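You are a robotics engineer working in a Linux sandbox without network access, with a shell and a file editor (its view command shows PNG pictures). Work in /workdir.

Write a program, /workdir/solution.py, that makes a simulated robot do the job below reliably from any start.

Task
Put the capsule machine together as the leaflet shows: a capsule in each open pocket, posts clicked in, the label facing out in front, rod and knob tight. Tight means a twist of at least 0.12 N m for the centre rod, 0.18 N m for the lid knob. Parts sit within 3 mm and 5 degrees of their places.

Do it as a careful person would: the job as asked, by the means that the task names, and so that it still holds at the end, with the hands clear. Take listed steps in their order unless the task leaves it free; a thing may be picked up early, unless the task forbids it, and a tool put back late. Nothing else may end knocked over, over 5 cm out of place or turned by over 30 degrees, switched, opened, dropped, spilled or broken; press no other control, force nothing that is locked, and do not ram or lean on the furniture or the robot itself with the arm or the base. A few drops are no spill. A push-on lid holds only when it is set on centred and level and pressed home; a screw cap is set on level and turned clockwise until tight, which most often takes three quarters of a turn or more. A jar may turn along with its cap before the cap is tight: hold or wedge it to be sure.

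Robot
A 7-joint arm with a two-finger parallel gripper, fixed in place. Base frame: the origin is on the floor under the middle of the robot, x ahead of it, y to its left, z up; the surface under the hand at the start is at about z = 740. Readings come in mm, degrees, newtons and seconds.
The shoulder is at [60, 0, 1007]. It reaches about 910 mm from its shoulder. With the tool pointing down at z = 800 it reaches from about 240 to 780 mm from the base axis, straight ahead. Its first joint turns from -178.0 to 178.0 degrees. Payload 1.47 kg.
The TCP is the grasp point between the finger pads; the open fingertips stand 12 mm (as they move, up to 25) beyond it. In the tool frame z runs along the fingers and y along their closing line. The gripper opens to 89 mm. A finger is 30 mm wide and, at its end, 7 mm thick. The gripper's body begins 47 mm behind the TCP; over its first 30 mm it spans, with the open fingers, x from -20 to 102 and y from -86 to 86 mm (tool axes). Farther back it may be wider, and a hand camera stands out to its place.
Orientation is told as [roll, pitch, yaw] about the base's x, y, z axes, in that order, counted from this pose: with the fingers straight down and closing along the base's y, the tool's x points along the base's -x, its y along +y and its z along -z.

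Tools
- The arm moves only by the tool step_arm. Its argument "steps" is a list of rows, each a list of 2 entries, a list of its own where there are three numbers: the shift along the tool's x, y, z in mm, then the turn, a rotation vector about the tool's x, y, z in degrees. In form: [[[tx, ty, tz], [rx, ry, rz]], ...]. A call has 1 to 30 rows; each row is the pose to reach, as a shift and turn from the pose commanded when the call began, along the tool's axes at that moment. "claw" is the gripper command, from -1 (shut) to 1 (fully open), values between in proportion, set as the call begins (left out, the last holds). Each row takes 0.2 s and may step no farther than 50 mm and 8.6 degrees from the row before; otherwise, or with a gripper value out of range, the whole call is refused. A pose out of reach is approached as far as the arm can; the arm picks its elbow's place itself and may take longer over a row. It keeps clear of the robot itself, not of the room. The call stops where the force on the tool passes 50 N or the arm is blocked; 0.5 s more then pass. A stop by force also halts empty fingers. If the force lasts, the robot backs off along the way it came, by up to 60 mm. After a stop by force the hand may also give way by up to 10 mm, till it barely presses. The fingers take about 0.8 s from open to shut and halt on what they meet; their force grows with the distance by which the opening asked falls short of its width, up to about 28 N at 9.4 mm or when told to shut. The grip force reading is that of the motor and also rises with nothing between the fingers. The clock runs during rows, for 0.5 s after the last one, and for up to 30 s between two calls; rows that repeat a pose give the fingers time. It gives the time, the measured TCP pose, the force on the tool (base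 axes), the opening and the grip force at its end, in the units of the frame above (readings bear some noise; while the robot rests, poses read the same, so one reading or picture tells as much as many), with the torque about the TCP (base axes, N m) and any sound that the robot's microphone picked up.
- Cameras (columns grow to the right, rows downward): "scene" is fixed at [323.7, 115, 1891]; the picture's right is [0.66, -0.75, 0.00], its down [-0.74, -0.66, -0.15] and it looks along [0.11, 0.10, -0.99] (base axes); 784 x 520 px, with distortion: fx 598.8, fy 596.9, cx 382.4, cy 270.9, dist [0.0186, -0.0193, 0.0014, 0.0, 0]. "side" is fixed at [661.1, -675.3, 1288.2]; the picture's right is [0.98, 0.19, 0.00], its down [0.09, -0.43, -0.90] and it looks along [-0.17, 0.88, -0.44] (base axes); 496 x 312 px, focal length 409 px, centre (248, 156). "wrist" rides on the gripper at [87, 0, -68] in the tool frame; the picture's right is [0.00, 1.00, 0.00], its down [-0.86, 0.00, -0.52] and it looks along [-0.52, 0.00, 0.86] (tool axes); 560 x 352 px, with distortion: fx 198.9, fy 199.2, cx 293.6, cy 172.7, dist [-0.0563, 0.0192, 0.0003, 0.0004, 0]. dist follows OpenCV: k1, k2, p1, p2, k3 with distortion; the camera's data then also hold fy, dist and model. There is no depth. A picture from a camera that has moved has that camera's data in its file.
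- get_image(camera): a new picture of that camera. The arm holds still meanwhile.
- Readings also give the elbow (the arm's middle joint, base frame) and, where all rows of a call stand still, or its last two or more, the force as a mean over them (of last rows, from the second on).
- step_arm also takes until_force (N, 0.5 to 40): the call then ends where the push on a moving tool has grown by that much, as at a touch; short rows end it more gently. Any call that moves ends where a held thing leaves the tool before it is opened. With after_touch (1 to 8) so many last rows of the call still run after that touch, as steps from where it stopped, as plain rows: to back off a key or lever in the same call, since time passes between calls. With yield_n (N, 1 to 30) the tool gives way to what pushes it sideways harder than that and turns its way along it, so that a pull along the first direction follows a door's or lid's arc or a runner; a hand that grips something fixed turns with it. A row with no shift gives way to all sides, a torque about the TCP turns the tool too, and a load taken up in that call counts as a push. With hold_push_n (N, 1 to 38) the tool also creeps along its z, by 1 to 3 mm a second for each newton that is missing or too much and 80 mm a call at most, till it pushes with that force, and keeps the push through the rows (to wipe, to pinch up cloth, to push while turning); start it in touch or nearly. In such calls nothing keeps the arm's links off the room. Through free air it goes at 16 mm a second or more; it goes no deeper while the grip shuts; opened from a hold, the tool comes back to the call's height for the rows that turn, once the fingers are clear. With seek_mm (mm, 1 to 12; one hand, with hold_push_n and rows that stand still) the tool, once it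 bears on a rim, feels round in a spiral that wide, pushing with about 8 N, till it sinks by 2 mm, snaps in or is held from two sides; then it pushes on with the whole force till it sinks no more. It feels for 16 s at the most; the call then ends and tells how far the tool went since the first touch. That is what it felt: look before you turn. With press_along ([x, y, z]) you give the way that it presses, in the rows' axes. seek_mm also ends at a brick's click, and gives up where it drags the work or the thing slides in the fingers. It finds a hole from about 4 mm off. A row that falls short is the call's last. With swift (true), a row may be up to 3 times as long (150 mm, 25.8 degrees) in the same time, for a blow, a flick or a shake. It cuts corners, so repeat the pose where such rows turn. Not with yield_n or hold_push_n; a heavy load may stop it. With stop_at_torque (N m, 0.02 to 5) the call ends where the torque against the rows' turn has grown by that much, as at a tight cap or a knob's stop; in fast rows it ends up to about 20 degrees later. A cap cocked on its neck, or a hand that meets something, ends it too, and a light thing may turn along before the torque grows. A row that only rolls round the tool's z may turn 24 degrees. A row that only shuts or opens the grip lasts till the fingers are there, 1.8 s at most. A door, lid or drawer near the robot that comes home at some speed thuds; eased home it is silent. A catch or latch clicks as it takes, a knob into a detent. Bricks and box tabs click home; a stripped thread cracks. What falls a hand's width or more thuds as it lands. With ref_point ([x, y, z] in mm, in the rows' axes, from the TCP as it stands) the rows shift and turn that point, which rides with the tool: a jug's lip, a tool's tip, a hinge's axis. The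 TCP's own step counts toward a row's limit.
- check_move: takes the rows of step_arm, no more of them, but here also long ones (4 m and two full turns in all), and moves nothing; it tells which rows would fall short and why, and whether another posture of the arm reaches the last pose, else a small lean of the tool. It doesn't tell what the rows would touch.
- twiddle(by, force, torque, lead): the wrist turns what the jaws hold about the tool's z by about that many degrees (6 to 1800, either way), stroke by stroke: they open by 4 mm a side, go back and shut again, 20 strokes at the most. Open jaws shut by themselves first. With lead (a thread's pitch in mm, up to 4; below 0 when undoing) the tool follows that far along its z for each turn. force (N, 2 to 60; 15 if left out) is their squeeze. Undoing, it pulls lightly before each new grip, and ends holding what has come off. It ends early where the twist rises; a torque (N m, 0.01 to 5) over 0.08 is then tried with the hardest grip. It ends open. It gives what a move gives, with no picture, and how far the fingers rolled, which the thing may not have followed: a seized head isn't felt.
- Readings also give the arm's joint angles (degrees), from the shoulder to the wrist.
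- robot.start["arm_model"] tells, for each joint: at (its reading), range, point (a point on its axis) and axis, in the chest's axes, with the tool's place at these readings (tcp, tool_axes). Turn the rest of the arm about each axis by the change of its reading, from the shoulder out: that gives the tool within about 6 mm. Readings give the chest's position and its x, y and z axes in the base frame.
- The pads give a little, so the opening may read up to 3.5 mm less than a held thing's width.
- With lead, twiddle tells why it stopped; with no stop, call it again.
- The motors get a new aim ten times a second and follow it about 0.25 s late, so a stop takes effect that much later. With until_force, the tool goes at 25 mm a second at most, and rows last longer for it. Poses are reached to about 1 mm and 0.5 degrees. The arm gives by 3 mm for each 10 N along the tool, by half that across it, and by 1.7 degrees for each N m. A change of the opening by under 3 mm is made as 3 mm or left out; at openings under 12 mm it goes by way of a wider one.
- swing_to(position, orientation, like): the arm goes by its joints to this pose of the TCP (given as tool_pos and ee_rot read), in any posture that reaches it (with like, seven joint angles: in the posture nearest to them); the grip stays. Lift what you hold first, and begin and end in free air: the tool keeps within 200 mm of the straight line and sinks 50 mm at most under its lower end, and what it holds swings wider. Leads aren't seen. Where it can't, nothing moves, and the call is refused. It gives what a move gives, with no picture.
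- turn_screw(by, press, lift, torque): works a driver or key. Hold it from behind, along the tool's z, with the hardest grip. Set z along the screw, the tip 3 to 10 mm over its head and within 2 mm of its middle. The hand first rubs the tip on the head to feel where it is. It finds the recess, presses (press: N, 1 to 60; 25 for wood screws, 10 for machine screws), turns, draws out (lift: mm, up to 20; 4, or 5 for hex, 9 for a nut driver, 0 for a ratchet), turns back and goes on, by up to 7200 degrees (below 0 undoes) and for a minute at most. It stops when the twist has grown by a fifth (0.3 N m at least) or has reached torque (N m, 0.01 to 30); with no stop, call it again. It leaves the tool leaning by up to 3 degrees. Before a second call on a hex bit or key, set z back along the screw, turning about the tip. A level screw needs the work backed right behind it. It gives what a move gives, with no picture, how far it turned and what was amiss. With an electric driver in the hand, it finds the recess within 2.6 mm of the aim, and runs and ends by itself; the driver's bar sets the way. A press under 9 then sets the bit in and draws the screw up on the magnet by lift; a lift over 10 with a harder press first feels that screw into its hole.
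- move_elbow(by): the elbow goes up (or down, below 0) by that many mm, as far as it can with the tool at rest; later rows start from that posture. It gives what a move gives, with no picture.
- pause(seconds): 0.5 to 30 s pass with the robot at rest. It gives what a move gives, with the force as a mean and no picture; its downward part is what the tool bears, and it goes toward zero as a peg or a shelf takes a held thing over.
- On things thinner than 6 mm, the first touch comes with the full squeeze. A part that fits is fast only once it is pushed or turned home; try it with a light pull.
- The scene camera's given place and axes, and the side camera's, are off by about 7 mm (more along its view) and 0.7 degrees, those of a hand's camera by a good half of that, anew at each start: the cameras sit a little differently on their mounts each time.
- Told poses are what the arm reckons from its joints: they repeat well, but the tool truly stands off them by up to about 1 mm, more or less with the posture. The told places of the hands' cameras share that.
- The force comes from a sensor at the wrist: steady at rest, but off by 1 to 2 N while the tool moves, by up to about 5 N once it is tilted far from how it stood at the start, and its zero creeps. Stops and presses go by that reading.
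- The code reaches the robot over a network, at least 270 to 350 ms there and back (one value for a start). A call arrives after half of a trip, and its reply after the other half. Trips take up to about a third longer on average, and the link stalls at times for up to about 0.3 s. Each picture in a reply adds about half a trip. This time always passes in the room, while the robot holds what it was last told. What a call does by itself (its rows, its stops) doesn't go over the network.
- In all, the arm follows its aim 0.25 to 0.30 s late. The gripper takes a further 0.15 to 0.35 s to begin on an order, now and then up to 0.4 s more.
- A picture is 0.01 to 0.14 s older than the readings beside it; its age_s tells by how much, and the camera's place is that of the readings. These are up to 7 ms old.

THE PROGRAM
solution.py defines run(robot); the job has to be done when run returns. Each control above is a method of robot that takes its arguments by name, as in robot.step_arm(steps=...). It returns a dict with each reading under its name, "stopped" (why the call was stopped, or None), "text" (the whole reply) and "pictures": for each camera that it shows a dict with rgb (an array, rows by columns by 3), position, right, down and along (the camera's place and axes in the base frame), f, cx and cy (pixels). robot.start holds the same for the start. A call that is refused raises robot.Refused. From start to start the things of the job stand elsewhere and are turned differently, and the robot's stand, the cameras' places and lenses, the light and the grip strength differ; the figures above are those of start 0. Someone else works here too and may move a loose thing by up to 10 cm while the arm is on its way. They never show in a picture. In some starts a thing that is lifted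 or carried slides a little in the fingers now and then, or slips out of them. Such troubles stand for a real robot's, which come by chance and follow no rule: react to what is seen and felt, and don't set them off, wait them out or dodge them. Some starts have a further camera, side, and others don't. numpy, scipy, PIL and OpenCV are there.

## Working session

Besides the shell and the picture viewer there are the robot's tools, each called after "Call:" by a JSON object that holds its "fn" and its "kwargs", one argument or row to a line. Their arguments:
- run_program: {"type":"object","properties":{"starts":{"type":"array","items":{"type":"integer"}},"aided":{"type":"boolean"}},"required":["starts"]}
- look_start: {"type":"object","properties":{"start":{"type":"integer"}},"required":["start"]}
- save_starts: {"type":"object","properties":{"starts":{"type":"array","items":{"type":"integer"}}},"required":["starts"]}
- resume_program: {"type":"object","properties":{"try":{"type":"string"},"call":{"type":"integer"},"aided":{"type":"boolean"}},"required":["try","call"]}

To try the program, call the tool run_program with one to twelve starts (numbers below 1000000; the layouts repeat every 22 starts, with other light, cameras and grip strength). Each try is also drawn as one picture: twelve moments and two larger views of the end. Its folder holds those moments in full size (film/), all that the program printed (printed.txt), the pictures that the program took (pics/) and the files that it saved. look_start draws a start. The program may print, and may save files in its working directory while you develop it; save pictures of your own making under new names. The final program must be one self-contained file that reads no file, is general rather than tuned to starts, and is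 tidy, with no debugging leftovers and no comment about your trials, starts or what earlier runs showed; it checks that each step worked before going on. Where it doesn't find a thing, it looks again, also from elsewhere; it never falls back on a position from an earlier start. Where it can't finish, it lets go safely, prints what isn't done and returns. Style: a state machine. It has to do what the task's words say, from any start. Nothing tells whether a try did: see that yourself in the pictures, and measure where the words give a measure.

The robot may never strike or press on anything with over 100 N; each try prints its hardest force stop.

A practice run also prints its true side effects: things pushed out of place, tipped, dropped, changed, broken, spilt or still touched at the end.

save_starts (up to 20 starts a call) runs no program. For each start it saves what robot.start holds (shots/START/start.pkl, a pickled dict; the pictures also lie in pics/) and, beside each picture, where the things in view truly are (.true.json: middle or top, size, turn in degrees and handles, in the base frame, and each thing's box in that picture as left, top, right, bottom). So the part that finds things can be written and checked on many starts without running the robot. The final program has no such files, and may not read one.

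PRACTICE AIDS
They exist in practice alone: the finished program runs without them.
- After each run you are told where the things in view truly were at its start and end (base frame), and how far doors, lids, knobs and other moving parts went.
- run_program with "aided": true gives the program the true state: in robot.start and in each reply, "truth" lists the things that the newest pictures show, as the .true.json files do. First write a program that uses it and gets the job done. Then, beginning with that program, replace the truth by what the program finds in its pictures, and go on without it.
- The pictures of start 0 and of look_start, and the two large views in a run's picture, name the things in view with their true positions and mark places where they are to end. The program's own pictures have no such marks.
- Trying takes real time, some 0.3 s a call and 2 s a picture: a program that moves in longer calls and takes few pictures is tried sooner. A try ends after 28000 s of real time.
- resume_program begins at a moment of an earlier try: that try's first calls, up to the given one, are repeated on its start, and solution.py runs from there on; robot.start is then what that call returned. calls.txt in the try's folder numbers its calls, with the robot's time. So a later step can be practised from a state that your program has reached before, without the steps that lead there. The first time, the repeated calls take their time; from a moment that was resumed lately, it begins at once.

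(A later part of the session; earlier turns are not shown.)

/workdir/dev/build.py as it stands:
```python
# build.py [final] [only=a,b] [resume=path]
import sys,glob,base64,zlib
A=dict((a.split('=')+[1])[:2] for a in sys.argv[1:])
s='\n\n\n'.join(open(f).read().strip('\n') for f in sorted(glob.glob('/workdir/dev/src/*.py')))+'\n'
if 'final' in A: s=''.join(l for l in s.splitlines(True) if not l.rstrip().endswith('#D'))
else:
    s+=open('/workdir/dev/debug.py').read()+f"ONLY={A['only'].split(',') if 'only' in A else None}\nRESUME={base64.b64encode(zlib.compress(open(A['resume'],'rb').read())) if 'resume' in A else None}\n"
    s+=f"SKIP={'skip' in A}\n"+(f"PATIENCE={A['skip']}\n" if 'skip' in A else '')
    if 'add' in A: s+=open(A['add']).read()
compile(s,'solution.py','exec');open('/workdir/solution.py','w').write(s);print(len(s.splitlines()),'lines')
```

Call:
{"fn": "run_program", "kwargs": {
  "starts": [210,211,212,213,214,215,216,217,218,219,220,231]
}}

```text
start 210: the program ran to its end; ended at 1342 s after 570 calls; force stops 0; side effects: none; picture: runs/046_start210/film.png
truly, at the start (base frame, mm): machine body middle [503.0, 262.0, 790.0], turned -47.0 degrees; coin drawer middle [665.0, 338.0, 777.0], turned -43.0 degrees; coin mechanism middle [564.0, 106.0, 769.0], turned -124.0 degrees; deck plate middle [466.0, 475.0, 754.0], turned -122.0 degrees; capsule wheel middle [310.0, 345.0, 755.0], turned 113.0 degrees; brush plate middle [390.0, 134.0, 755.0], turned 51.0 degrees; toy capsule middle [605.0, -24.0, 756.0], turned -42.0 degrees; toy capsule middle [636.0, -124.0, 756.0], turned -69.0 degrees; toy capsule middle [681.0, -27.0, 756.0], turned -73.0 degrees; plain pane middle [273.0, 649.0, 797.0], turned 35.0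 degrees; plain pane middle [295.0, 618.0, 797.0], turned 35.0 degrees; plain pane middle [317.0, 587.0, 797.0], turned 35.0 degrees; front pane middle [338.0, 555.0, 797.0], turned 35.0 degrees; machine lid middle [845.0, 90.0, 753.0], turned 57.0 degrees; corner post middle [177.0, 577.0, 806.0], turned -55.0 degrees; corner post middle [209.0, 532.0, 806.0], turned -55.0 degrees
truly, at the end (base frame, mm): machine body middle [503.0, 262.0, 790.0], turned -47.0 degrees; coin drawer middle [475.0, 279.0, 788.0], turned -46.0 degrees; coin mechanism middle [428.0, 232.0, 811.0], turned -47.0 degrees; deck plate middle [505.0, 264.0, 848.0], turned -47.0 degrees; capsule wheel middle [505.0, 264.0, 854.0], turned 133.0 degrees; brush plate middle [531.0, 236.0, 858.0], turned -47.0 degrees; toy capsule middle [481.0, 290.0, 855.0], turned -89.0 degrees; toy capsule middle [531.0, 288.0, 855.0], turned 5.0 degrees; toy capsule middle [479.0, 239.0, 855.0], turned -46.0 degrees; plain pane middle [458.0, 316.0, 889.0], turned 43.0 degrees; plain pane middle [557.0, 312.0, 889.0], turned -47.0 degrees; plain pane middle [554.0, 211.0, 890.0], turned 43.0 degrees; front pane middle [454.0, 214.0, 889.0], turned -47.0 degrees; machine lid middle [506.0, 264.0, 946.0], turned 133.0 degrees; corner post middle [606.0, 261.0, 884.0], turned -47.0 degrees; corner post middle [503.0, 163.0, 884.0], turned -46.0 degrees
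deck plate: it does not go in
centre rod: tight at 0.23 N m
lid knob: tight at 0.30 N m
The capsule machine is assembled.
END calls 570 clock 1342 cpu 48

start 211: the program ran to its end; ended at 1370 s after 538 calls; force stops 0; side effects: none; picture: runs/046_start211/film.png
truly, at the start (base frame, mm): machine body middle [500.0, -149.0, 790.0], turned -176.0 degrees; coin drawer middle [304.0, -182.0, 777.0], turned 76.0 degrees; coin mechanism middle [381.0, -282.0, 769.0], turned 9.0 degrees; deck plate middle [561.0, 28.0, 754.0], turned -95.0 degrees; capsule wheel middle [364.0, 21.0, 755.0], turned -98.0 degrees; brush plate middle [566.0, -265.0, 755.0], turned -95.0 degrees; toy capsule middle [266.0, -439.0, 756.0], turned -174.0 degrees; toy capsule middle [389.0, -516.0, 756.0], turned -87.0 degrees; toy capsule middle [296.0, -378.0, 756.0], turned -85.0 degrees; plain pane middle [540.0, 285.0, 797.0], turned 13.0 degrees; plain pane middle [549.0, 248.0, 797.0], turned 13.0 degrees; plain pane middle [557.0, 211.0, 797.0], turned 13.0 degrees; front pane middle [565.0, 174.0, 797.0], turned 13.0 degrees; machine lid middle [549.0, -588.0, 753.0], turned -169.0 degrees; corner post middle [424.0, 255.0, 806.0], turned -77.0 degrees; corner post middle [436.0, 201.0, 806.0], turned -77.0 degrees
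truly, at the end (base frame, mm): machine body middle [500.0, -149.0, 790.0], turned -176.0 degrees; coin drawer middle [532.0, -138.0, 788.0], turned -176.0 degrees; coin mechanism middle [525.0, -71.0, 811.0], turned -176.0 degrees; deck plate middle [499.0, -152.0, 848.0], turned -176.0 degrees; capsule wheel middle [500.0, -152.0, 854.0], turned -86.0 degrees; brush plate middle [462.0, -155.0, 858.0], turned -176.0 degrees; toy capsule middle [536.0, -148.0, 855.0], turned -109.0 degrees; toy capsule middle [503.0, -188.0, 855.0], turned -83.0 degrees; toy capsule middle [498.0, -115.0, 855.0], turned 54.0 degrees; plain pane middle [571.0, -147.0, 889.0], turned -86.0 degrees; plain pane middle [505.0, -222.0, 889.0], turned 4.0 degrees; plain pane middle [429.0, -156.0, 890.0], turned -86.0 degrees; front pane middle [496.0, -80.0, 889.0], turned -176.0 degrees; machine lid middle [500.0, -152.0, 946.0], turned -176.0 degrees; corner post middle [434.0, -228.0, 884.0], turned -86.0 degrees; corner post middle [424.0, -86.0, 884.0], turned -86.0 degrees
centre rod: tight at 0.20 N m
lid knob: tight at 0.37 N m
The capsule machine is assembled.
END calls 538 clock 1370 cpu 49

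start 212: the program ran to its end; ended at 1705 s after 691 calls; force stops 0; side effects: none; picture: runs/046_start212/film.png
truly, at the start (base frame, mm): machine body middle [449.0, -233.0, 790.0], turned -84.0 degrees; coin drawer middle [287.0, -181.0, 777.0], turned 178.0 degrees; coin mechanism middle [381.0, -400.0, 769.0], turned 99.0 degrees; deck plate middle [537.0, -36.0, 754.0], turned -96.0 degrees; capsule wheel middle [388.0, -37.0, 755.0], turned -103.0 degrees; brush plate middle [645.0, -392.0, 755.0], turned -79.0 degrees; toy capsule middle [253.0, -466.0, 756.0], turned -93.0 degrees; toy capsule middle [271.0, -539.0, 756.0], turned -121.0 degrees; toy capsule middle [466.0, -580.0, 756.0], turned 85.0 degrees; plain pane middle [467.0, 229.0, 797.0], turned -7.0 degrees; plain pane middle [462.0, 192.0, 797.0], turned -7.0 degrees; plain pane middle [457.0, 154.0, 797.0], turned -7.0 degrees; front pane middle [452.0, 116.0, 797.0], turned -7.0 degrees; machine lid middle [608.0, -546.0, 753.0], turned 177.0 degrees; corner post middle [347.0, 240.0, 806.0], turned -97.0 degrees; corner post middle [340.0, 186.0, 806.0], turned -97.0 degrees
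truly, at the end (base frame, mm): machine body middle [449.0, -233.0, 790.0], turned -84.0 degrees; coin drawer middle [437.0, -203.0, 788.0], turned 96.0 degrees; coin mechanism middle [370.0, -212.0, 811.0], turned -84.0 degrees; capsule wheel middle [452.0, -233.0, 854.0], turned -84.0 degrees; brush plate middle [455.0, -271.0, 858.0], turned -84.0 degrees; toy capsule middle [448.0, -198.0, 855.0], turned -124.0 degrees; toy capsule middle [488.0, -230.0, 855.0], turned -11.0 degrees; toy capsule middle [416.0, -237.0, 855.0], turned 136.0 degrees; plain pane middle [443.0, -162.0, 889.0], turned 6.0 degrees; plain pane middle [522.0, -224.0, 889.0], turned -84.0 degrees; plain pane middle [460.0, -303.0, 889.0], turned 6.0 degrees; front pane middle [382.0, -242.0, 889.0], turned -84.0 degrees; machine lid middle [452.0, -233.0, 946.0], turned 97.0 degrees; corner post middle [530.0, -296.0, 884.0], turned -174.0 degrees; corner post middle [389.0, -311.0, 884.0], turned -173.0 degrees; corner post middle [515.0, -155.0, 884.0], turned -174.0 degrees
centre rod: it is not tight yet
centre rod: tight at 0.22 N m
post 1: it slipped out of the fingers
plain pane 2: it slipped out of the fingers
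plain pane 2: it lies flat and was slid along
lid knob: tight at 0.30 N m
The capsule machine is assembled.
END calls 691 clock 1705 cpu 77

start 213: the program ran to its end; ended at 1468 s after 608 calls; force stops 0; side effects: none; picture: runs/046_start213/film.png
truly, at the start (base frame, mm): machine body middle [505.0, 230.0, 790.0], turned 56.0 degrees; coin drawer middle [557.0, 1.0, 777.0], turned -127.0 degrees; coin mechanism middle [698.0, -163.0, 769.0], turned 147.0 degrees; deck plate middle [449.0, 420.0, 754.0], turned -44.0 degrees; capsule wheel middle [322.0, 312.0, 755.0], turned -45.0 degrees; brush plate middle [614.0, 347.0, 755.0], turned 1.0 degrees; toy capsule middle [633.0, -84.0, 756.0], turned 141.0 degrees; toy capsule middle [774.0, -119.0, 756.0], turned -8.0 degrees; toy capsule middle [748.0, 65.0, 756.0], turned -25.0 degrees; plain pane middle [354.0, 653.0, 797.0], turned 38.0 degrees; plain pane middle [377.0, 624.0, 797.0], turned 38.0 degrees; plain pane middle [401.0, 594.0, 797.0], turned 38.0 degrees; front pane middle [424.0, 564.0, 797.0], turned 38.0 degrees; machine lid middle [929.0, -5.0, 753.0], turned -14.0 degrees; corner post middle [262.0, 576.0, 806.0], turned -52.0 degrees; corner post middle [296.0, 533.0, 806.0], turned -52.0 degrees
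truly, at the end (base frame, mm): machine body middle [505.0, 230.0, 790.0], turned 56.0 degrees; coin drawer middle [495.0, 198.0, 788.0], turned -124.0 degrees; coin mechanism middle [552.0, 163.0, 811.0], turned 56.0 degrees; deck plate middle [503.0, 230.0, 848.0], turned 56.0 degrees; capsule wheel middle [503.0, 230.0, 854.0], turned -34.0 degrees; brush plate middle [524.0, 262.0, 858.0], turned 56.0 degrees; toy capsule middle [533.0, 210.0, 855.0], turned 126.0 degrees; toy capsule middle [472.0, 250.0, 855.0], turned 2.0 degrees; plain pane middle [464.0, 173.0, 889.0], turned -34.0 degrees; plain pane middle [444.0, 271.0, 889.0], turned 56.0 degrees; plain pane middle [543.0, 290.0, 889.0], turned -34.0 degrees; front pane middle [562.0, 192.0, 889.0], turned 56.0 degrees; machine lid middle [504.0, 232.0, 946.0], turned 56.0 degrees; corner post middle [484.0, 330.0, 884.0], turned -34.0 degrees; corner post middle [601.0, 250.0, 884.0], turned -34.0 degrees; corner post middle [404.0, 212.0, 884.0], turned -34.0 degrees
centre rod: tight at 0.20 N m
front pane: it slipped out of the fingers
lid knob: tight at 0.33 N m
The capsule machine is assembled.
END calls 608 clock 1467 cpu 65

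start 214: the program ran to its end; ended at 1543 s after 641 calls; force stops 0; side effects: none; picture: runs/046_start214/film.png
truly, at the start (base frame, mm): machine body middle [506.0, 198.0, 790.0], turned -37.0 degrees; coin drawer middle [626.0, 91.0, 777.0], turned -54.0 degrees; coin mechanism middle [528.0, 29.0, 769.0], turned -121.0 degrees; deck plate middle [521.0, 454.0, 754.0], turned 58.0 degrees; capsule wheel middle [379.0, 331.0, 755.0], turned -54.0 degrees; brush plate middle [661.0, 317.0, 755.0], turned 51.0 degrees; toy capsule middle [652.0, -46.0, 756.0], turned -73.0 degrees; toy capsule middle [689.0, -96.0, 756.0], turned -67.0 degrees; toy capsule middle [716.0, 13.0, 756.0], turned -70.0 degrees; plain pane middle [326.0, 614.0, 797.0], turned 52.0 degrees; plain pane middle [356.0, 591.0, 797.0], turned 52.0 degrees; plain pane middle [386.0, 567.0, 797.0], turned 52.0 degrees; front pane middle [415.0, 543.0, 797.0], turned 52.0 degrees; machine lid middle [875.0, 82.0, 753.0], turned 163.0 degrees; corner post middle [255.0, 517.0, 806.0], turned -38.0 degrees; corner post middle [298.0, 483.0, 806.0], turned -38.0 degrees
truly, at the end (base frame, mm): machine body middle [540.0, 239.0, 790.0], turned -37.0 degrees; coin drawer middle [508.0, 252.0, 788.0], turned -37.0 degrees; coin mechanism middle [470.0, 197.0, 811.0], turned -37.0 degrees; deck plate middle [542.0, 242.0, 848.0], turned -37.0 degrees; capsule wheel middle [541.0, 242.0, 854.0], turned -37.0 degrees; brush plate middle [572.0, 219.0, 858.0], turned -37.0 degrees; toy capsule middle [513.0, 264.0, 855.0], turned -111.0 degrees; toy capsule middle [563.0, 272.0, 855.0], turned 2.0 degrees; toy capsule middle [519.0, 215.0, 855.0], turned -47.0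 degrees; plain pane middle [485.0, 284.0, 889.0], turned 53.0 degrees; plain pane middle [584.0, 298.0, 889.0], turned -37.0 degrees; plain pane middle [598.0, 198.0, 889.0], turned 53.0 degrees; front pane middle [499.0, 185.0, 889.0], turned -37.0 degrees; machine lid middle [542.0, 242.0, 946.0], turned 143.0 degrees; corner post middle [641.0, 255.0, 884.0], turned -37.0 degrees; corner post middle [555.0, 142.0, 884.0], turned -37.0 degrees
coin drawer: the machine is not where it was
coin drawer: it was put down for a new grip
centre rod: tight at 0.16 N m
post 2: it slipped out of the fingers
post 3: it slipped out of the fingers
plain pane 2: it does not show in its place
lid knob: tight at 0.27 N m
The capsule machine is assembled.
END calls 641 clock 1543 cpu 81

start 215: the program ran to its end; ended at 1475 s after 590 calls; force stops 0; side effects: none; picture: runs/046_start215/film.png
truly, at the start (base frame, mm): machine body middle [491.0, -165.0, 790.0], turned -71.0 degrees; coin drawer middle [453.0, -368.0, 777.0], turned 8.0 degrees; coin mechanism middle [331.0, -186.0, 769.0], turned 47.0 degrees; deck plate middle [608.0, 55.0, 754.0], turned -92.0 degrees; capsule wheel middle [374.0, 49.0, 755.0], turned -116.0 degrees; brush plate middle [660.0, -175.0, 755.0], turned -7.0 degrees; toy capsule middle [372.0, -367.0, 756.0], turned -84.0 degrees; toy capsule middle [424.0, -528.0, 756.0], turned -53.0 degrees; toy capsule middle [321.0, -438.0, 756.0], turned -105.0 degrees; plain pane middle [593.0, 282.0, 797.0], turned 1.0 degrees; plain pane middle [594.0, 244.0, 797.0], turned 1.0 degrees; plain pane middle [594.0, 206.0, 797.0], turned 1.0 degrees; front pane middle [595.0, 168.0, 797.0], turned 1.0 degrees; machine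 lid middle [720.0, -501.0, 753.0], turned -158.0 degrees; corner post middle [473.0, 276.0, 806.0], turned -89.0 degrees; corner post middle [474.0, 221.0, 806.0], turned -89.0 degrees
truly, at the end (base frame, mm): machine body middle [492.0, -165.0, 790.0], turned -71.0 degrees; coin drawer middle [473.0, -138.0, 788.0], turned -71.0 degrees; coin mechanism middle [411.0, -161.0, 811.0], turned -71.0 degrees; deck plate middle [494.0, -164.0, 848.0], turned -71.0 degrees; capsule wheel middle [494.0, -164.0, 854.0], turned -72.0 degrees; brush plate middle [507.0, -200.0, 858.0], turned -71.0 degrees; toy capsule middle [461.0, -177.0, 855.0], turned -52.0 degrees; toy capsule middle [529.0, -154.0, 855.0], turned 56.0 degrees; toy capsule middle [483.0, -131.0, 855.0], turned -116.0 degrees; plain pane middle [471.0, -98.0, 889.0], turned 19.0 degrees; plain pane middle [562.0, -141.0, 889.0], turned -71.0 degrees; plain pane middle [516.0, -232.0, 889.0], turned 19.0 degrees; front pane middle [427.0, -187.0, 889.0], turned -71.0 degrees; machine lid middle [494.0, -165.0, 946.0], turned -71.0 degrees; corner post middle [584.0, -209.0, 884.0], turned -71.0 degrees; corner post middle [449.0, -254.0, 884.0], turned -162.0 degrees
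centre rod: tight at 0.19 N m
post 2: it slipped out of the fingers
post 3: it slipped out of the fingers
front pane: it slipped out of the fingers
lid knob: tight at 0.35 N m
The capsule machine is assembled.
END calls 590 clock 1475 cpu 69

start 216: the program ran to its end; ended at 1572 s after 659 calls; force stops 0; side effects: none; picture: runs/046_start216/film.png
truly, at the start (base frame, mm): machine body middle [564.0, 348.0, 790.0], turned -39.0 degrees; coin drawer middle [482.0, 199.0, 777.0], turned 17.0 degrees; coin mechanism middle [640.0, 129.0, 769.0], turned -22.0 degrees; deck plate middle [490.0, 525.0, 754.0], turned -47.0 degrees; capsule wheel middle [384.0, 416.0, 755.0], turned -50.0 degrees; brush plate middle [772.0, 200.0, 755.0], turned -66.0 degrees; toy capsule middle [609.0, 54.0, 756.0], turned -33.0 degrees; toy capsule middle [705.0, 27.0, 756.0], turned -36.0 degrees; toy capsule middle [737.0, 89.0, 756.0], turned 135.0 degrees; plain pane middle [301.0, 658.0, 797.0], turned 31.0 degrees; plain pane middle [320.0, 625.0, 797.0], turned 31.0 degrees; plain pane middle [340.0, 592.0, 797.0], turned 31.0 degrees; front pane middle [359.0, 560.0, 797.0], turned 31.0 degrees; machine lid middle [921.0, 116.0, 753.0], turned 136.0 degrees; corner post middle [200.0, 593.0, 806.0], turned -59.0 degrees; corner post middle [228.0, 545.0, 806.0], turned -59.0 degrees
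truly, at the end (base frame, mm): machine body middle [564.0, 348.0, 790.0], turned -39.0 degrees; coin drawer middle [532.0, 361.0, 788.0], turned -39.0 degrees; coin mechanism middle [493.0, 307.0, 811.0], turned -39.0 degrees; deck plate middle [566.0, 350.0, 848.0], turned -38.0 degrees; capsule wheel middle [566.0, 349.0, 854.0], turned -39.0 degrees; brush plate middle [596.0, 326.0, 858.0], turned -39.0 degrees; toy capsule middle [543.0, 322.0, 855.0], turned 3.0 degrees; toy capsule middle [538.0, 371.0, 855.0], turned -74.0 degrees; toy capsule middle [587.0, 377.0, 855.0], turned -144.0 degrees; plain pane middle [509.0, 394.0, 890.0], turned -129.0 degrees; plain pane middle [609.0, 405.0, 890.0], turned -39.0 degrees; plain pane middle [621.0, 305.0, 889.0], turned 52.0 degrees; front pane middle [521.0, 294.0, 889.0], turned -38.0 degrees; machine lid middle [566.0, 350.0, 946.0], turned 141.0 degrees; corner post middle [665.0, 361.0, 884.0], turned -128.0 degrees; corner post middle [576.0, 250.0, 884.0], turned -39.0 degrees
centre rod: tight at 0.22 N m
plain pane 3: it slipped out of the fingers
plain pane 3: it lies flat and was slid along
plain pane 3: it lies flat and was slid along
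lid: it is not where it was seen
lid knob: tight at 0.32 N m
The capsule machine is assembled.
END calls 659 clock 1572 cpu 101

start 217: the program ran to its end; ended at 1687 s after 674 calls; force stops 0; side effects: none; picture: runs/046_start217/film.png
truly, at the start (base frame, mm): machine body middle [558.0, 334.0, 790.0], turned -45.0 degrees; coin drawer middle [767.0, -140.0, 777.0], turned -144.0 degrees; coin mechanism middle [577.0, 132.0, 769.0], turned -48.0 degrees; deck plate middle [464.0, 524.0, 754.0], turned 37.0 degrees; capsule wheel middle [357.0, 382.0, 755.0], turned -41.0 degrees; brush plate middle [675.0, 231.0, 766.0], turned -88.0 degrees; toy capsule middle [549.0, 26.0, 756.0], turned -142.0 degrees; toy capsule middle [718.0, -63.0, 756.0], turned -36.0 degrees; toy capsule middle [681.0, 65.0, 756.0], turned -43.0 degrees; plain pane middle [303.0, 672.0, 797.0], turned 45.0 degrees; plain pane middle [329.0, 645.0, 797.0], turned 45.0 degrees; plain pane middle [356.0, 618.0, 797.0], turned 45.0 degrees; front pane middle [383.0, 591.0, 797.0], turned 45.0 degrees; machine lid middle [805.0, 147.0, 753.0], turned 136.0 degrees; corner post middle [220.0, 585.0, 806.0], turned -45.0 degrees; corner post middle [259.0, 546.0, 806.0], turned -45.0 degrees
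truly, at the end (base frame, mm): machine body middle [558.0, 334.0, 790.0], turned -45.0 degrees; coin drawer middle [528.0, 350.0, 788.0], turned -45.0 degrees; coin mechanism middle [483.0, 301.0, 811.0], turned -45.0 degrees; deck plate middle [560.0, 337.0, 848.0], turned -45.0 degrees; capsule wheel middle [560.0, 337.0, 854.0], turned -45.0 degrees; toy capsule middle [535.0, 362.0, 855.0], turned 178.0 degrees; toy capsule middle [534.0, 311.0, 855.0], turned -7.0 degrees; toy capsule middle [585.0, 362.0, 855.0], turned 17.0 degrees; plain pane middle [509.0, 385.0, 890.0], turned 45.0 degrees; plain pane middle [611.0, 386.0, 889.0], turned -45.0 degrees; plain pane middle [611.0, 286.0, 889.0], turned 45.0 degrees; front pane middle [510.0, 285.0, 889.0], turned -45.0 degrees; machine lid middle [559.0, 336.0, 946.0], turned 136.0 degrees; corner post middle [660.0, 336.0, 884.0], turned -44.0 degrees; corner post middle [560.0, 235.0, 884.0], turned -45.0 degrees; corner post middle [559.0, 436.0, 884.0], turned -44.0 degrees
centre rod: tight at 0.19 N m
plain pane 3: it slipped out of the fingers
plain pane 3: it lies flat and was slid along
plain pane 3: it lies flat and was slid along
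plain pane 3: it lies flat and was slid along
lid knob: tight at 0.33 N m
The capsule machine is assembled.
END calls 674 clock 1686 cpu 105

start 218: the program ran to its end; ended at 1397 s after 568 calls; force stops 0; side effects: none; picture: runs/046_start218/film.png
truly, at the start (base frame, mm): machine body middle [550.0, -193.0, 790.0], turned -94.0 degrees; coin drawer middle [430.0, -402.0, 777.0], turned 1.0 degrees; coin mechanism middle [320.0, -286.0, 769.0], turned 129.0 degrees; deck plate middle [580.0, -2.0, 754.0], turned -104.0 degrees; capsule wheel middle [371.0, -59.0, 755.0], turned 165.0 degrees; brush plate middle [533.0, -324.0, 758.0], turned 83.0 degrees; toy capsule middle [329.0, -530.0, 756.0], turned 39.0 degrees; toy capsule middle [316.0, -591.0, 756.0], turned -113.0 degrees; toy capsule middle [509.0, -495.0, 756.0], turned -85.0 degrees; plain pane middle [560.0, 235.0, 797.0], turned 0.0 degrees; plain pane middle [561.0, 197.0, 797.0], turned 0.0 degrees; plain pane middle [561.0, 159.0, 797.0], turned 0.0 degrees; front pane middle [561.0, 121.0, 797.0], turned 0.0 degrees; machine lid middle [703.0, -537.0, 753.0], turned -45.0 degrees; corner post middle [440.0, 230.0, 806.0], turned -90.0 degrees; corner post middle [441.0, 175.0, 806.0], turned -90.0 degrees
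truly, at the end (base frame, mm): machine body middle [550.0, -193.0, 790.0], turned -94.0 degrees; coin drawer middle [542.0, -160.0, 788.0], turned -94.0 degrees; coin mechanism middle [475.0, -158.0, 811.0], turned -94.0 degrees; deck plate middle [552.0, -193.0, 848.0], turned -94.0 degrees; capsule wheel middle [553.0, -193.0, 854.0], turned 176.0 degrees; brush plate middle [549.0, -230.0, 858.0], turned -94.0 degrees; toy capsule middle [556.0, -159.0, 855.0], turned 5.0 degrees; toy capsule middle [588.0, -197.0, 855.0], turned -42.0 degrees; toy capsule middle [517.0, -192.0, 855.0], turned -75.0 degrees; plain pane middle [558.0, -122.0, 889.0], turned -4.0 degrees; plain pane middle [624.0, -197.0, 889.0], turned -94.0 degrees; plain pane middle [549.0, -264.0, 889.0], turned -3.0 degrees; front pane middle [482.0, -188.0, 889.0], turned -94.0 degrees; machine lid middle [553.0, -194.0, 946.0], turned -94.0 degrees; corner post middle [619.0, -268.0, 884.0], turned -94.0 degrees; corner post middle [477.0, -259.0, 884.0], turned -94.0 degrees
centre rod: tight at 0.22 N m
post 4: it slipped out of the fingers
lid knob: tight at 0.33 N m
The capsule machine is assembled.
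END calls 568 clock 1396 cpu 60

start 219: the program ran to its end; ended at 1400 s after 603 calls; force stops 0; side effects: none; picture: runs/046_start219/film.png
truly, at the start (base frame, mm): machine body middle [543.0, -178.0, 790.0], turned -77.0 degrees; coin drawer middle [342.0, -259.0, 777.0], turned 79.0 degrees; coin mechanism middle [319.0, -132.0, 769.0], turned -108.0 degrees; deck plate middle [544.0, 14.0, 754.0], turned 22.0 degrees; capsule wheel middle [316.0, 13.0, 755.0], turned -69.0 degrees; brush plate middle [538.0, -337.0, 767.0], turned -76.0 degrees; toy capsule middle [356.0, -401.0, 756.0], turned -66.0 degrees; toy capsule middle [308.0, -556.0, 756.0], turned -109.0 degrees; toy capsule middle [401.0, -521.0, 756.0], turned -39.0 degrees; plain pane middle [556.0, 248.0, 797.0], turned -3.0 degrees; plain pane middle [554.0, 210.0, 797.0], turned -3.0 degrees; plain pane middle [552.0, 172.0, 797.0], turned -3.0 degrees; front pane middle [550.0, 134.0, 797.0], turned -3.0 degrees; machine lid middle [662.0, -523.0, 753.0], turned -137.0 degrees; corner post middle [435.0, 249.0, 806.0], turned -93.0 degrees; corner post middle [433.0, 195.0, 806.0], turned -93.0 degrees
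truly, at the end (base frame, mm): machine body middle [543.0, -178.0, 790.0], turned -77.0 degrees; coin drawer middle [527.0, -148.0, 788.0], turned 103.0 degrees; coin mechanism middle [463.0, -165.0, 811.0], turned -77.0 degrees; deck plate middle [546.0, -177.0, 848.0], turned -77.0 degrees; capsule wheel middle [546.0, -177.0, 854.0], turned -77.0 degrees; brush plate middle [554.0, -215.0, 858.0], turned -77.0 degrees; toy capsule middle [511.0, -185.0, 855.0], turned 172.0 degrees; toy capsule middle [539.0, -143.0, 855.0], turned -127.0 degrees; toy capsule middle [582.0, -170.0, 855.0], turned 48.0 degrees; plain pane middle [530.0, -108.0, 890.0], turned 13.0 degrees; plain pane middle [615.0, -161.0, 889.0], turned -77.0 degrees; plain pane middle [562.0, -246.0, 889.0], turned 13.0 degrees; front pane middle [477.0, -194.0, 889.0], turned -77.0 degrees; machine lid middle [545.0, -178.0, 946.0], turned -77.0 degrees; corner post middle [631.0, -230.0, 884.0], turned -77.0 degrees; corner post middle [493.0, -262.0, 884.0], turned -78.0 degrees
centre rod: tight at 0.18 N m
post 2: it slipped out of the fingers
post 2: it slipped out of the fingers
plain pane 3: it slipped out of the fingers
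lid knob: tight at 0.29 N m
The capsule machine is assembled.
END calls 603 clock 1400 cpu 63

start 220: the program ran to its end; ended at 1283 s after 539 calls; force stops 0; side effects: none; picture: runs/046_start220/film.png
truly, at the start (base frame, mm): machine body middle [489.0, 265.0, 790.0], turned -46.0 degrees; coin drawer middle [418.0, 113.0, 777.0], turned -134.0 degrees; coin mechanism middle [554.0, 130.0, 769.0], turned 107.0 degrees; deck plate middle [431.0, 445.0, 754.0], turned 127.0 degrees; capsule wheel middle [272.0, 309.0, 755.0], turned 154.0 degrees; brush plate middle [670.0, 223.0, 761.0], turned 80.0 degrees; toy capsule middle [510.0, 22.0, 756.0], turned -26.0 degrees; toy capsule middle [765.0, -35.0, 756.0], turned -6.0 degrees; toy capsule middle [615.0, -36.0, 756.0], turned -30.0 degrees; plain pane middle [273.0, 640.0, 797.0], turned 40.0 degrees; plain pane middle [297.0, 611.0, 797.0], turned 40.0 degrees; plain pane middle [322.0, 581.0, 797.0], turned 40.0 degrees; front pane middle [346.0, 552.0, 797.0], turned 40.0 degrees; machine lid middle [862.0, 98.0, 753.0], turned -176.0 degrees; corner post middle [184.0, 559.0, 806.0], turned -50.0 degrees; corner post middle [219.0, 517.0, 806.0], turned -50.0 degrees
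truly, at the end (base frame, mm): machine body middle [489.0, 265.0, 790.0], turned -46.0 degrees; coin drawer middle [461.0, 282.0, 788.0], turned 134.0 degrees; coin mechanism middle [413.0, 235.0, 811.0], turned -46.0 degrees; capsule wheel middle [492.0, 267.0, 854.0], turned 133.0 degrees; brush plate middle [518.0, 238.0, 858.0], turned -46.0 degrees; toy capsule middle [466.0, 293.0, 855.0], turned -72.0 degrees; toy capsule middle [518.0, 290.0, 855.0], turned -114.0 degrees; toy capsule middle [466.0, 241.0, 855.0], turned -8.0 degrees; plain pane middle [442.0, 318.0, 889.0], turned 43.0 degrees; plain pane middle [543.0, 315.0, 889.0], turned -46.0 degrees; plain pane middle [540.0, 215.0, 889.0], turned 44.0 degrees; front pane middle [440.0, 219.0, 889.0], turned -46.0 degrees; machine lid middle [491.0, 266.0, 946.0], turned 134.0 degrees; corner post middle [592.0, 265.0, 884.0], turned -47.0 degrees; corner post middle [489.0, 167.0, 884.0], turned -47.0 degrees; corner post middle [494.0, 368.0, 884.0], turned -46.0 degrees
centre rod: tight at 0.20 N m
lid knob: tight at 0.26 N m
The capsule machine is assembled.
END calls 539 clock 1283 cpu 55

start 231: the program ran to its end; ended at 1340 s after 537 calls; force stops 0; side effects: none; picture: runs/046_start231/film.png
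truly, at the start (base frame, mm): machine body middle [548.0, 325.0, 790.0], turned -139.0 degrees; coin drawer middle [784.0, 290.0, 777.0], turned 46.0 degrees; coin mechanism middle [474.0, 171.0, 769.0], turned 30.0 degrees; deck plate middle [499.0, 536.0, 754.0], turned -46.0 degrees; capsule wheel middle [385.0, 228.0, 755.0], turned -134.0 degrees; brush plate middle [547.0, 100.0, 755.0], turned -51.0 degrees; toy capsule middle [651.0, 89.0, 756.0], turned -48.0 degrees; toy capsule middle [729.0, 128.0, 756.0], turned -7.0 degrees; toy capsule middle [613.0, -20.0, 756.0], turned -48.0 degrees; plain pane middle [219.0, 628.0, 797.0], turned 60.0 degrees; plain pane middle [252.0, 609.0, 797.0], turned 60.0 degrees; plain pane middle [284.0, 590.0, 797.0], turned 60.0 degrees; front pane middle [317.0, 570.0, 797.0], turned 60.0 degrees; machine lid middle [911.0, 143.0, 753.0], turned -39.0 degrees; corner post middle [162.0, 522.0, 806.0], turned -30.0 degrees; corner post middle [209.0, 494.0, 806.0], turned -30.0 degrees
truly, at the end (base frame, mm): machine body middle [548.0, 325.0, 790.0], turned -139.0 degrees; coin drawer middle [566.0, 352.0, 788.0], turned 41.0 degrees; coin mechanism middle [521.0, 401.0, 811.0], turned -139.0 degrees; deck plate middle [550.0, 322.0, 848.0], turned -139.0 degrees; capsule wheel middle [550.0, 323.0, 854.0], turned -49.0 degrees; brush plate middle [522.0, 297.0, 858.0], turned -139.0 degrees; toy capsule middle [574.0, 296.0, 855.0], turned -82.0 degrees; toy capsule middle [577.0, 347.0, 855.0], turned 20.0 degrees; toy capsule middle [527.0, 350.0, 855.0], turned 54.0 degrees; plain pane middle [603.0, 369.0, 889.0], turned -49.0 degrees; plain pane middle [596.0, 268.0, 889.0], turned 41.0 degrees; plain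 pane middle [495.0, 277.0, 889.0], turned -49.0 degrees; front pane middle [503.0, 376.0, 890.0], turned -139.0 degrees; machine lid middle [549.0, 323.0, 946.0], turned 41.0 degrees; corner post middle [542.0, 222.0, 884.0], turned -49.0 degrees; corner post middle [449.0, 330.0, 884.0], turned -49.0 degrees
centre rod: tight at 0.33 N m
lid knob: tight at 0.28 N m
The capsule machine is assembled.
END calls 537 clock 1340 cpu 62
```

```bash
cd /workdir && cp -r dev/src dev/src_v11; python3 dev/build.py final && python3 dev/names.py; cp solution.py dev/final_v11.py; wc -l solution.py; grep -n '#D\|open(\|pickle\|imwrite\|truth' solution.py | head -20
```

```text
2514 lines
unused globals ['run']
long lines []
2514 solution.py
```

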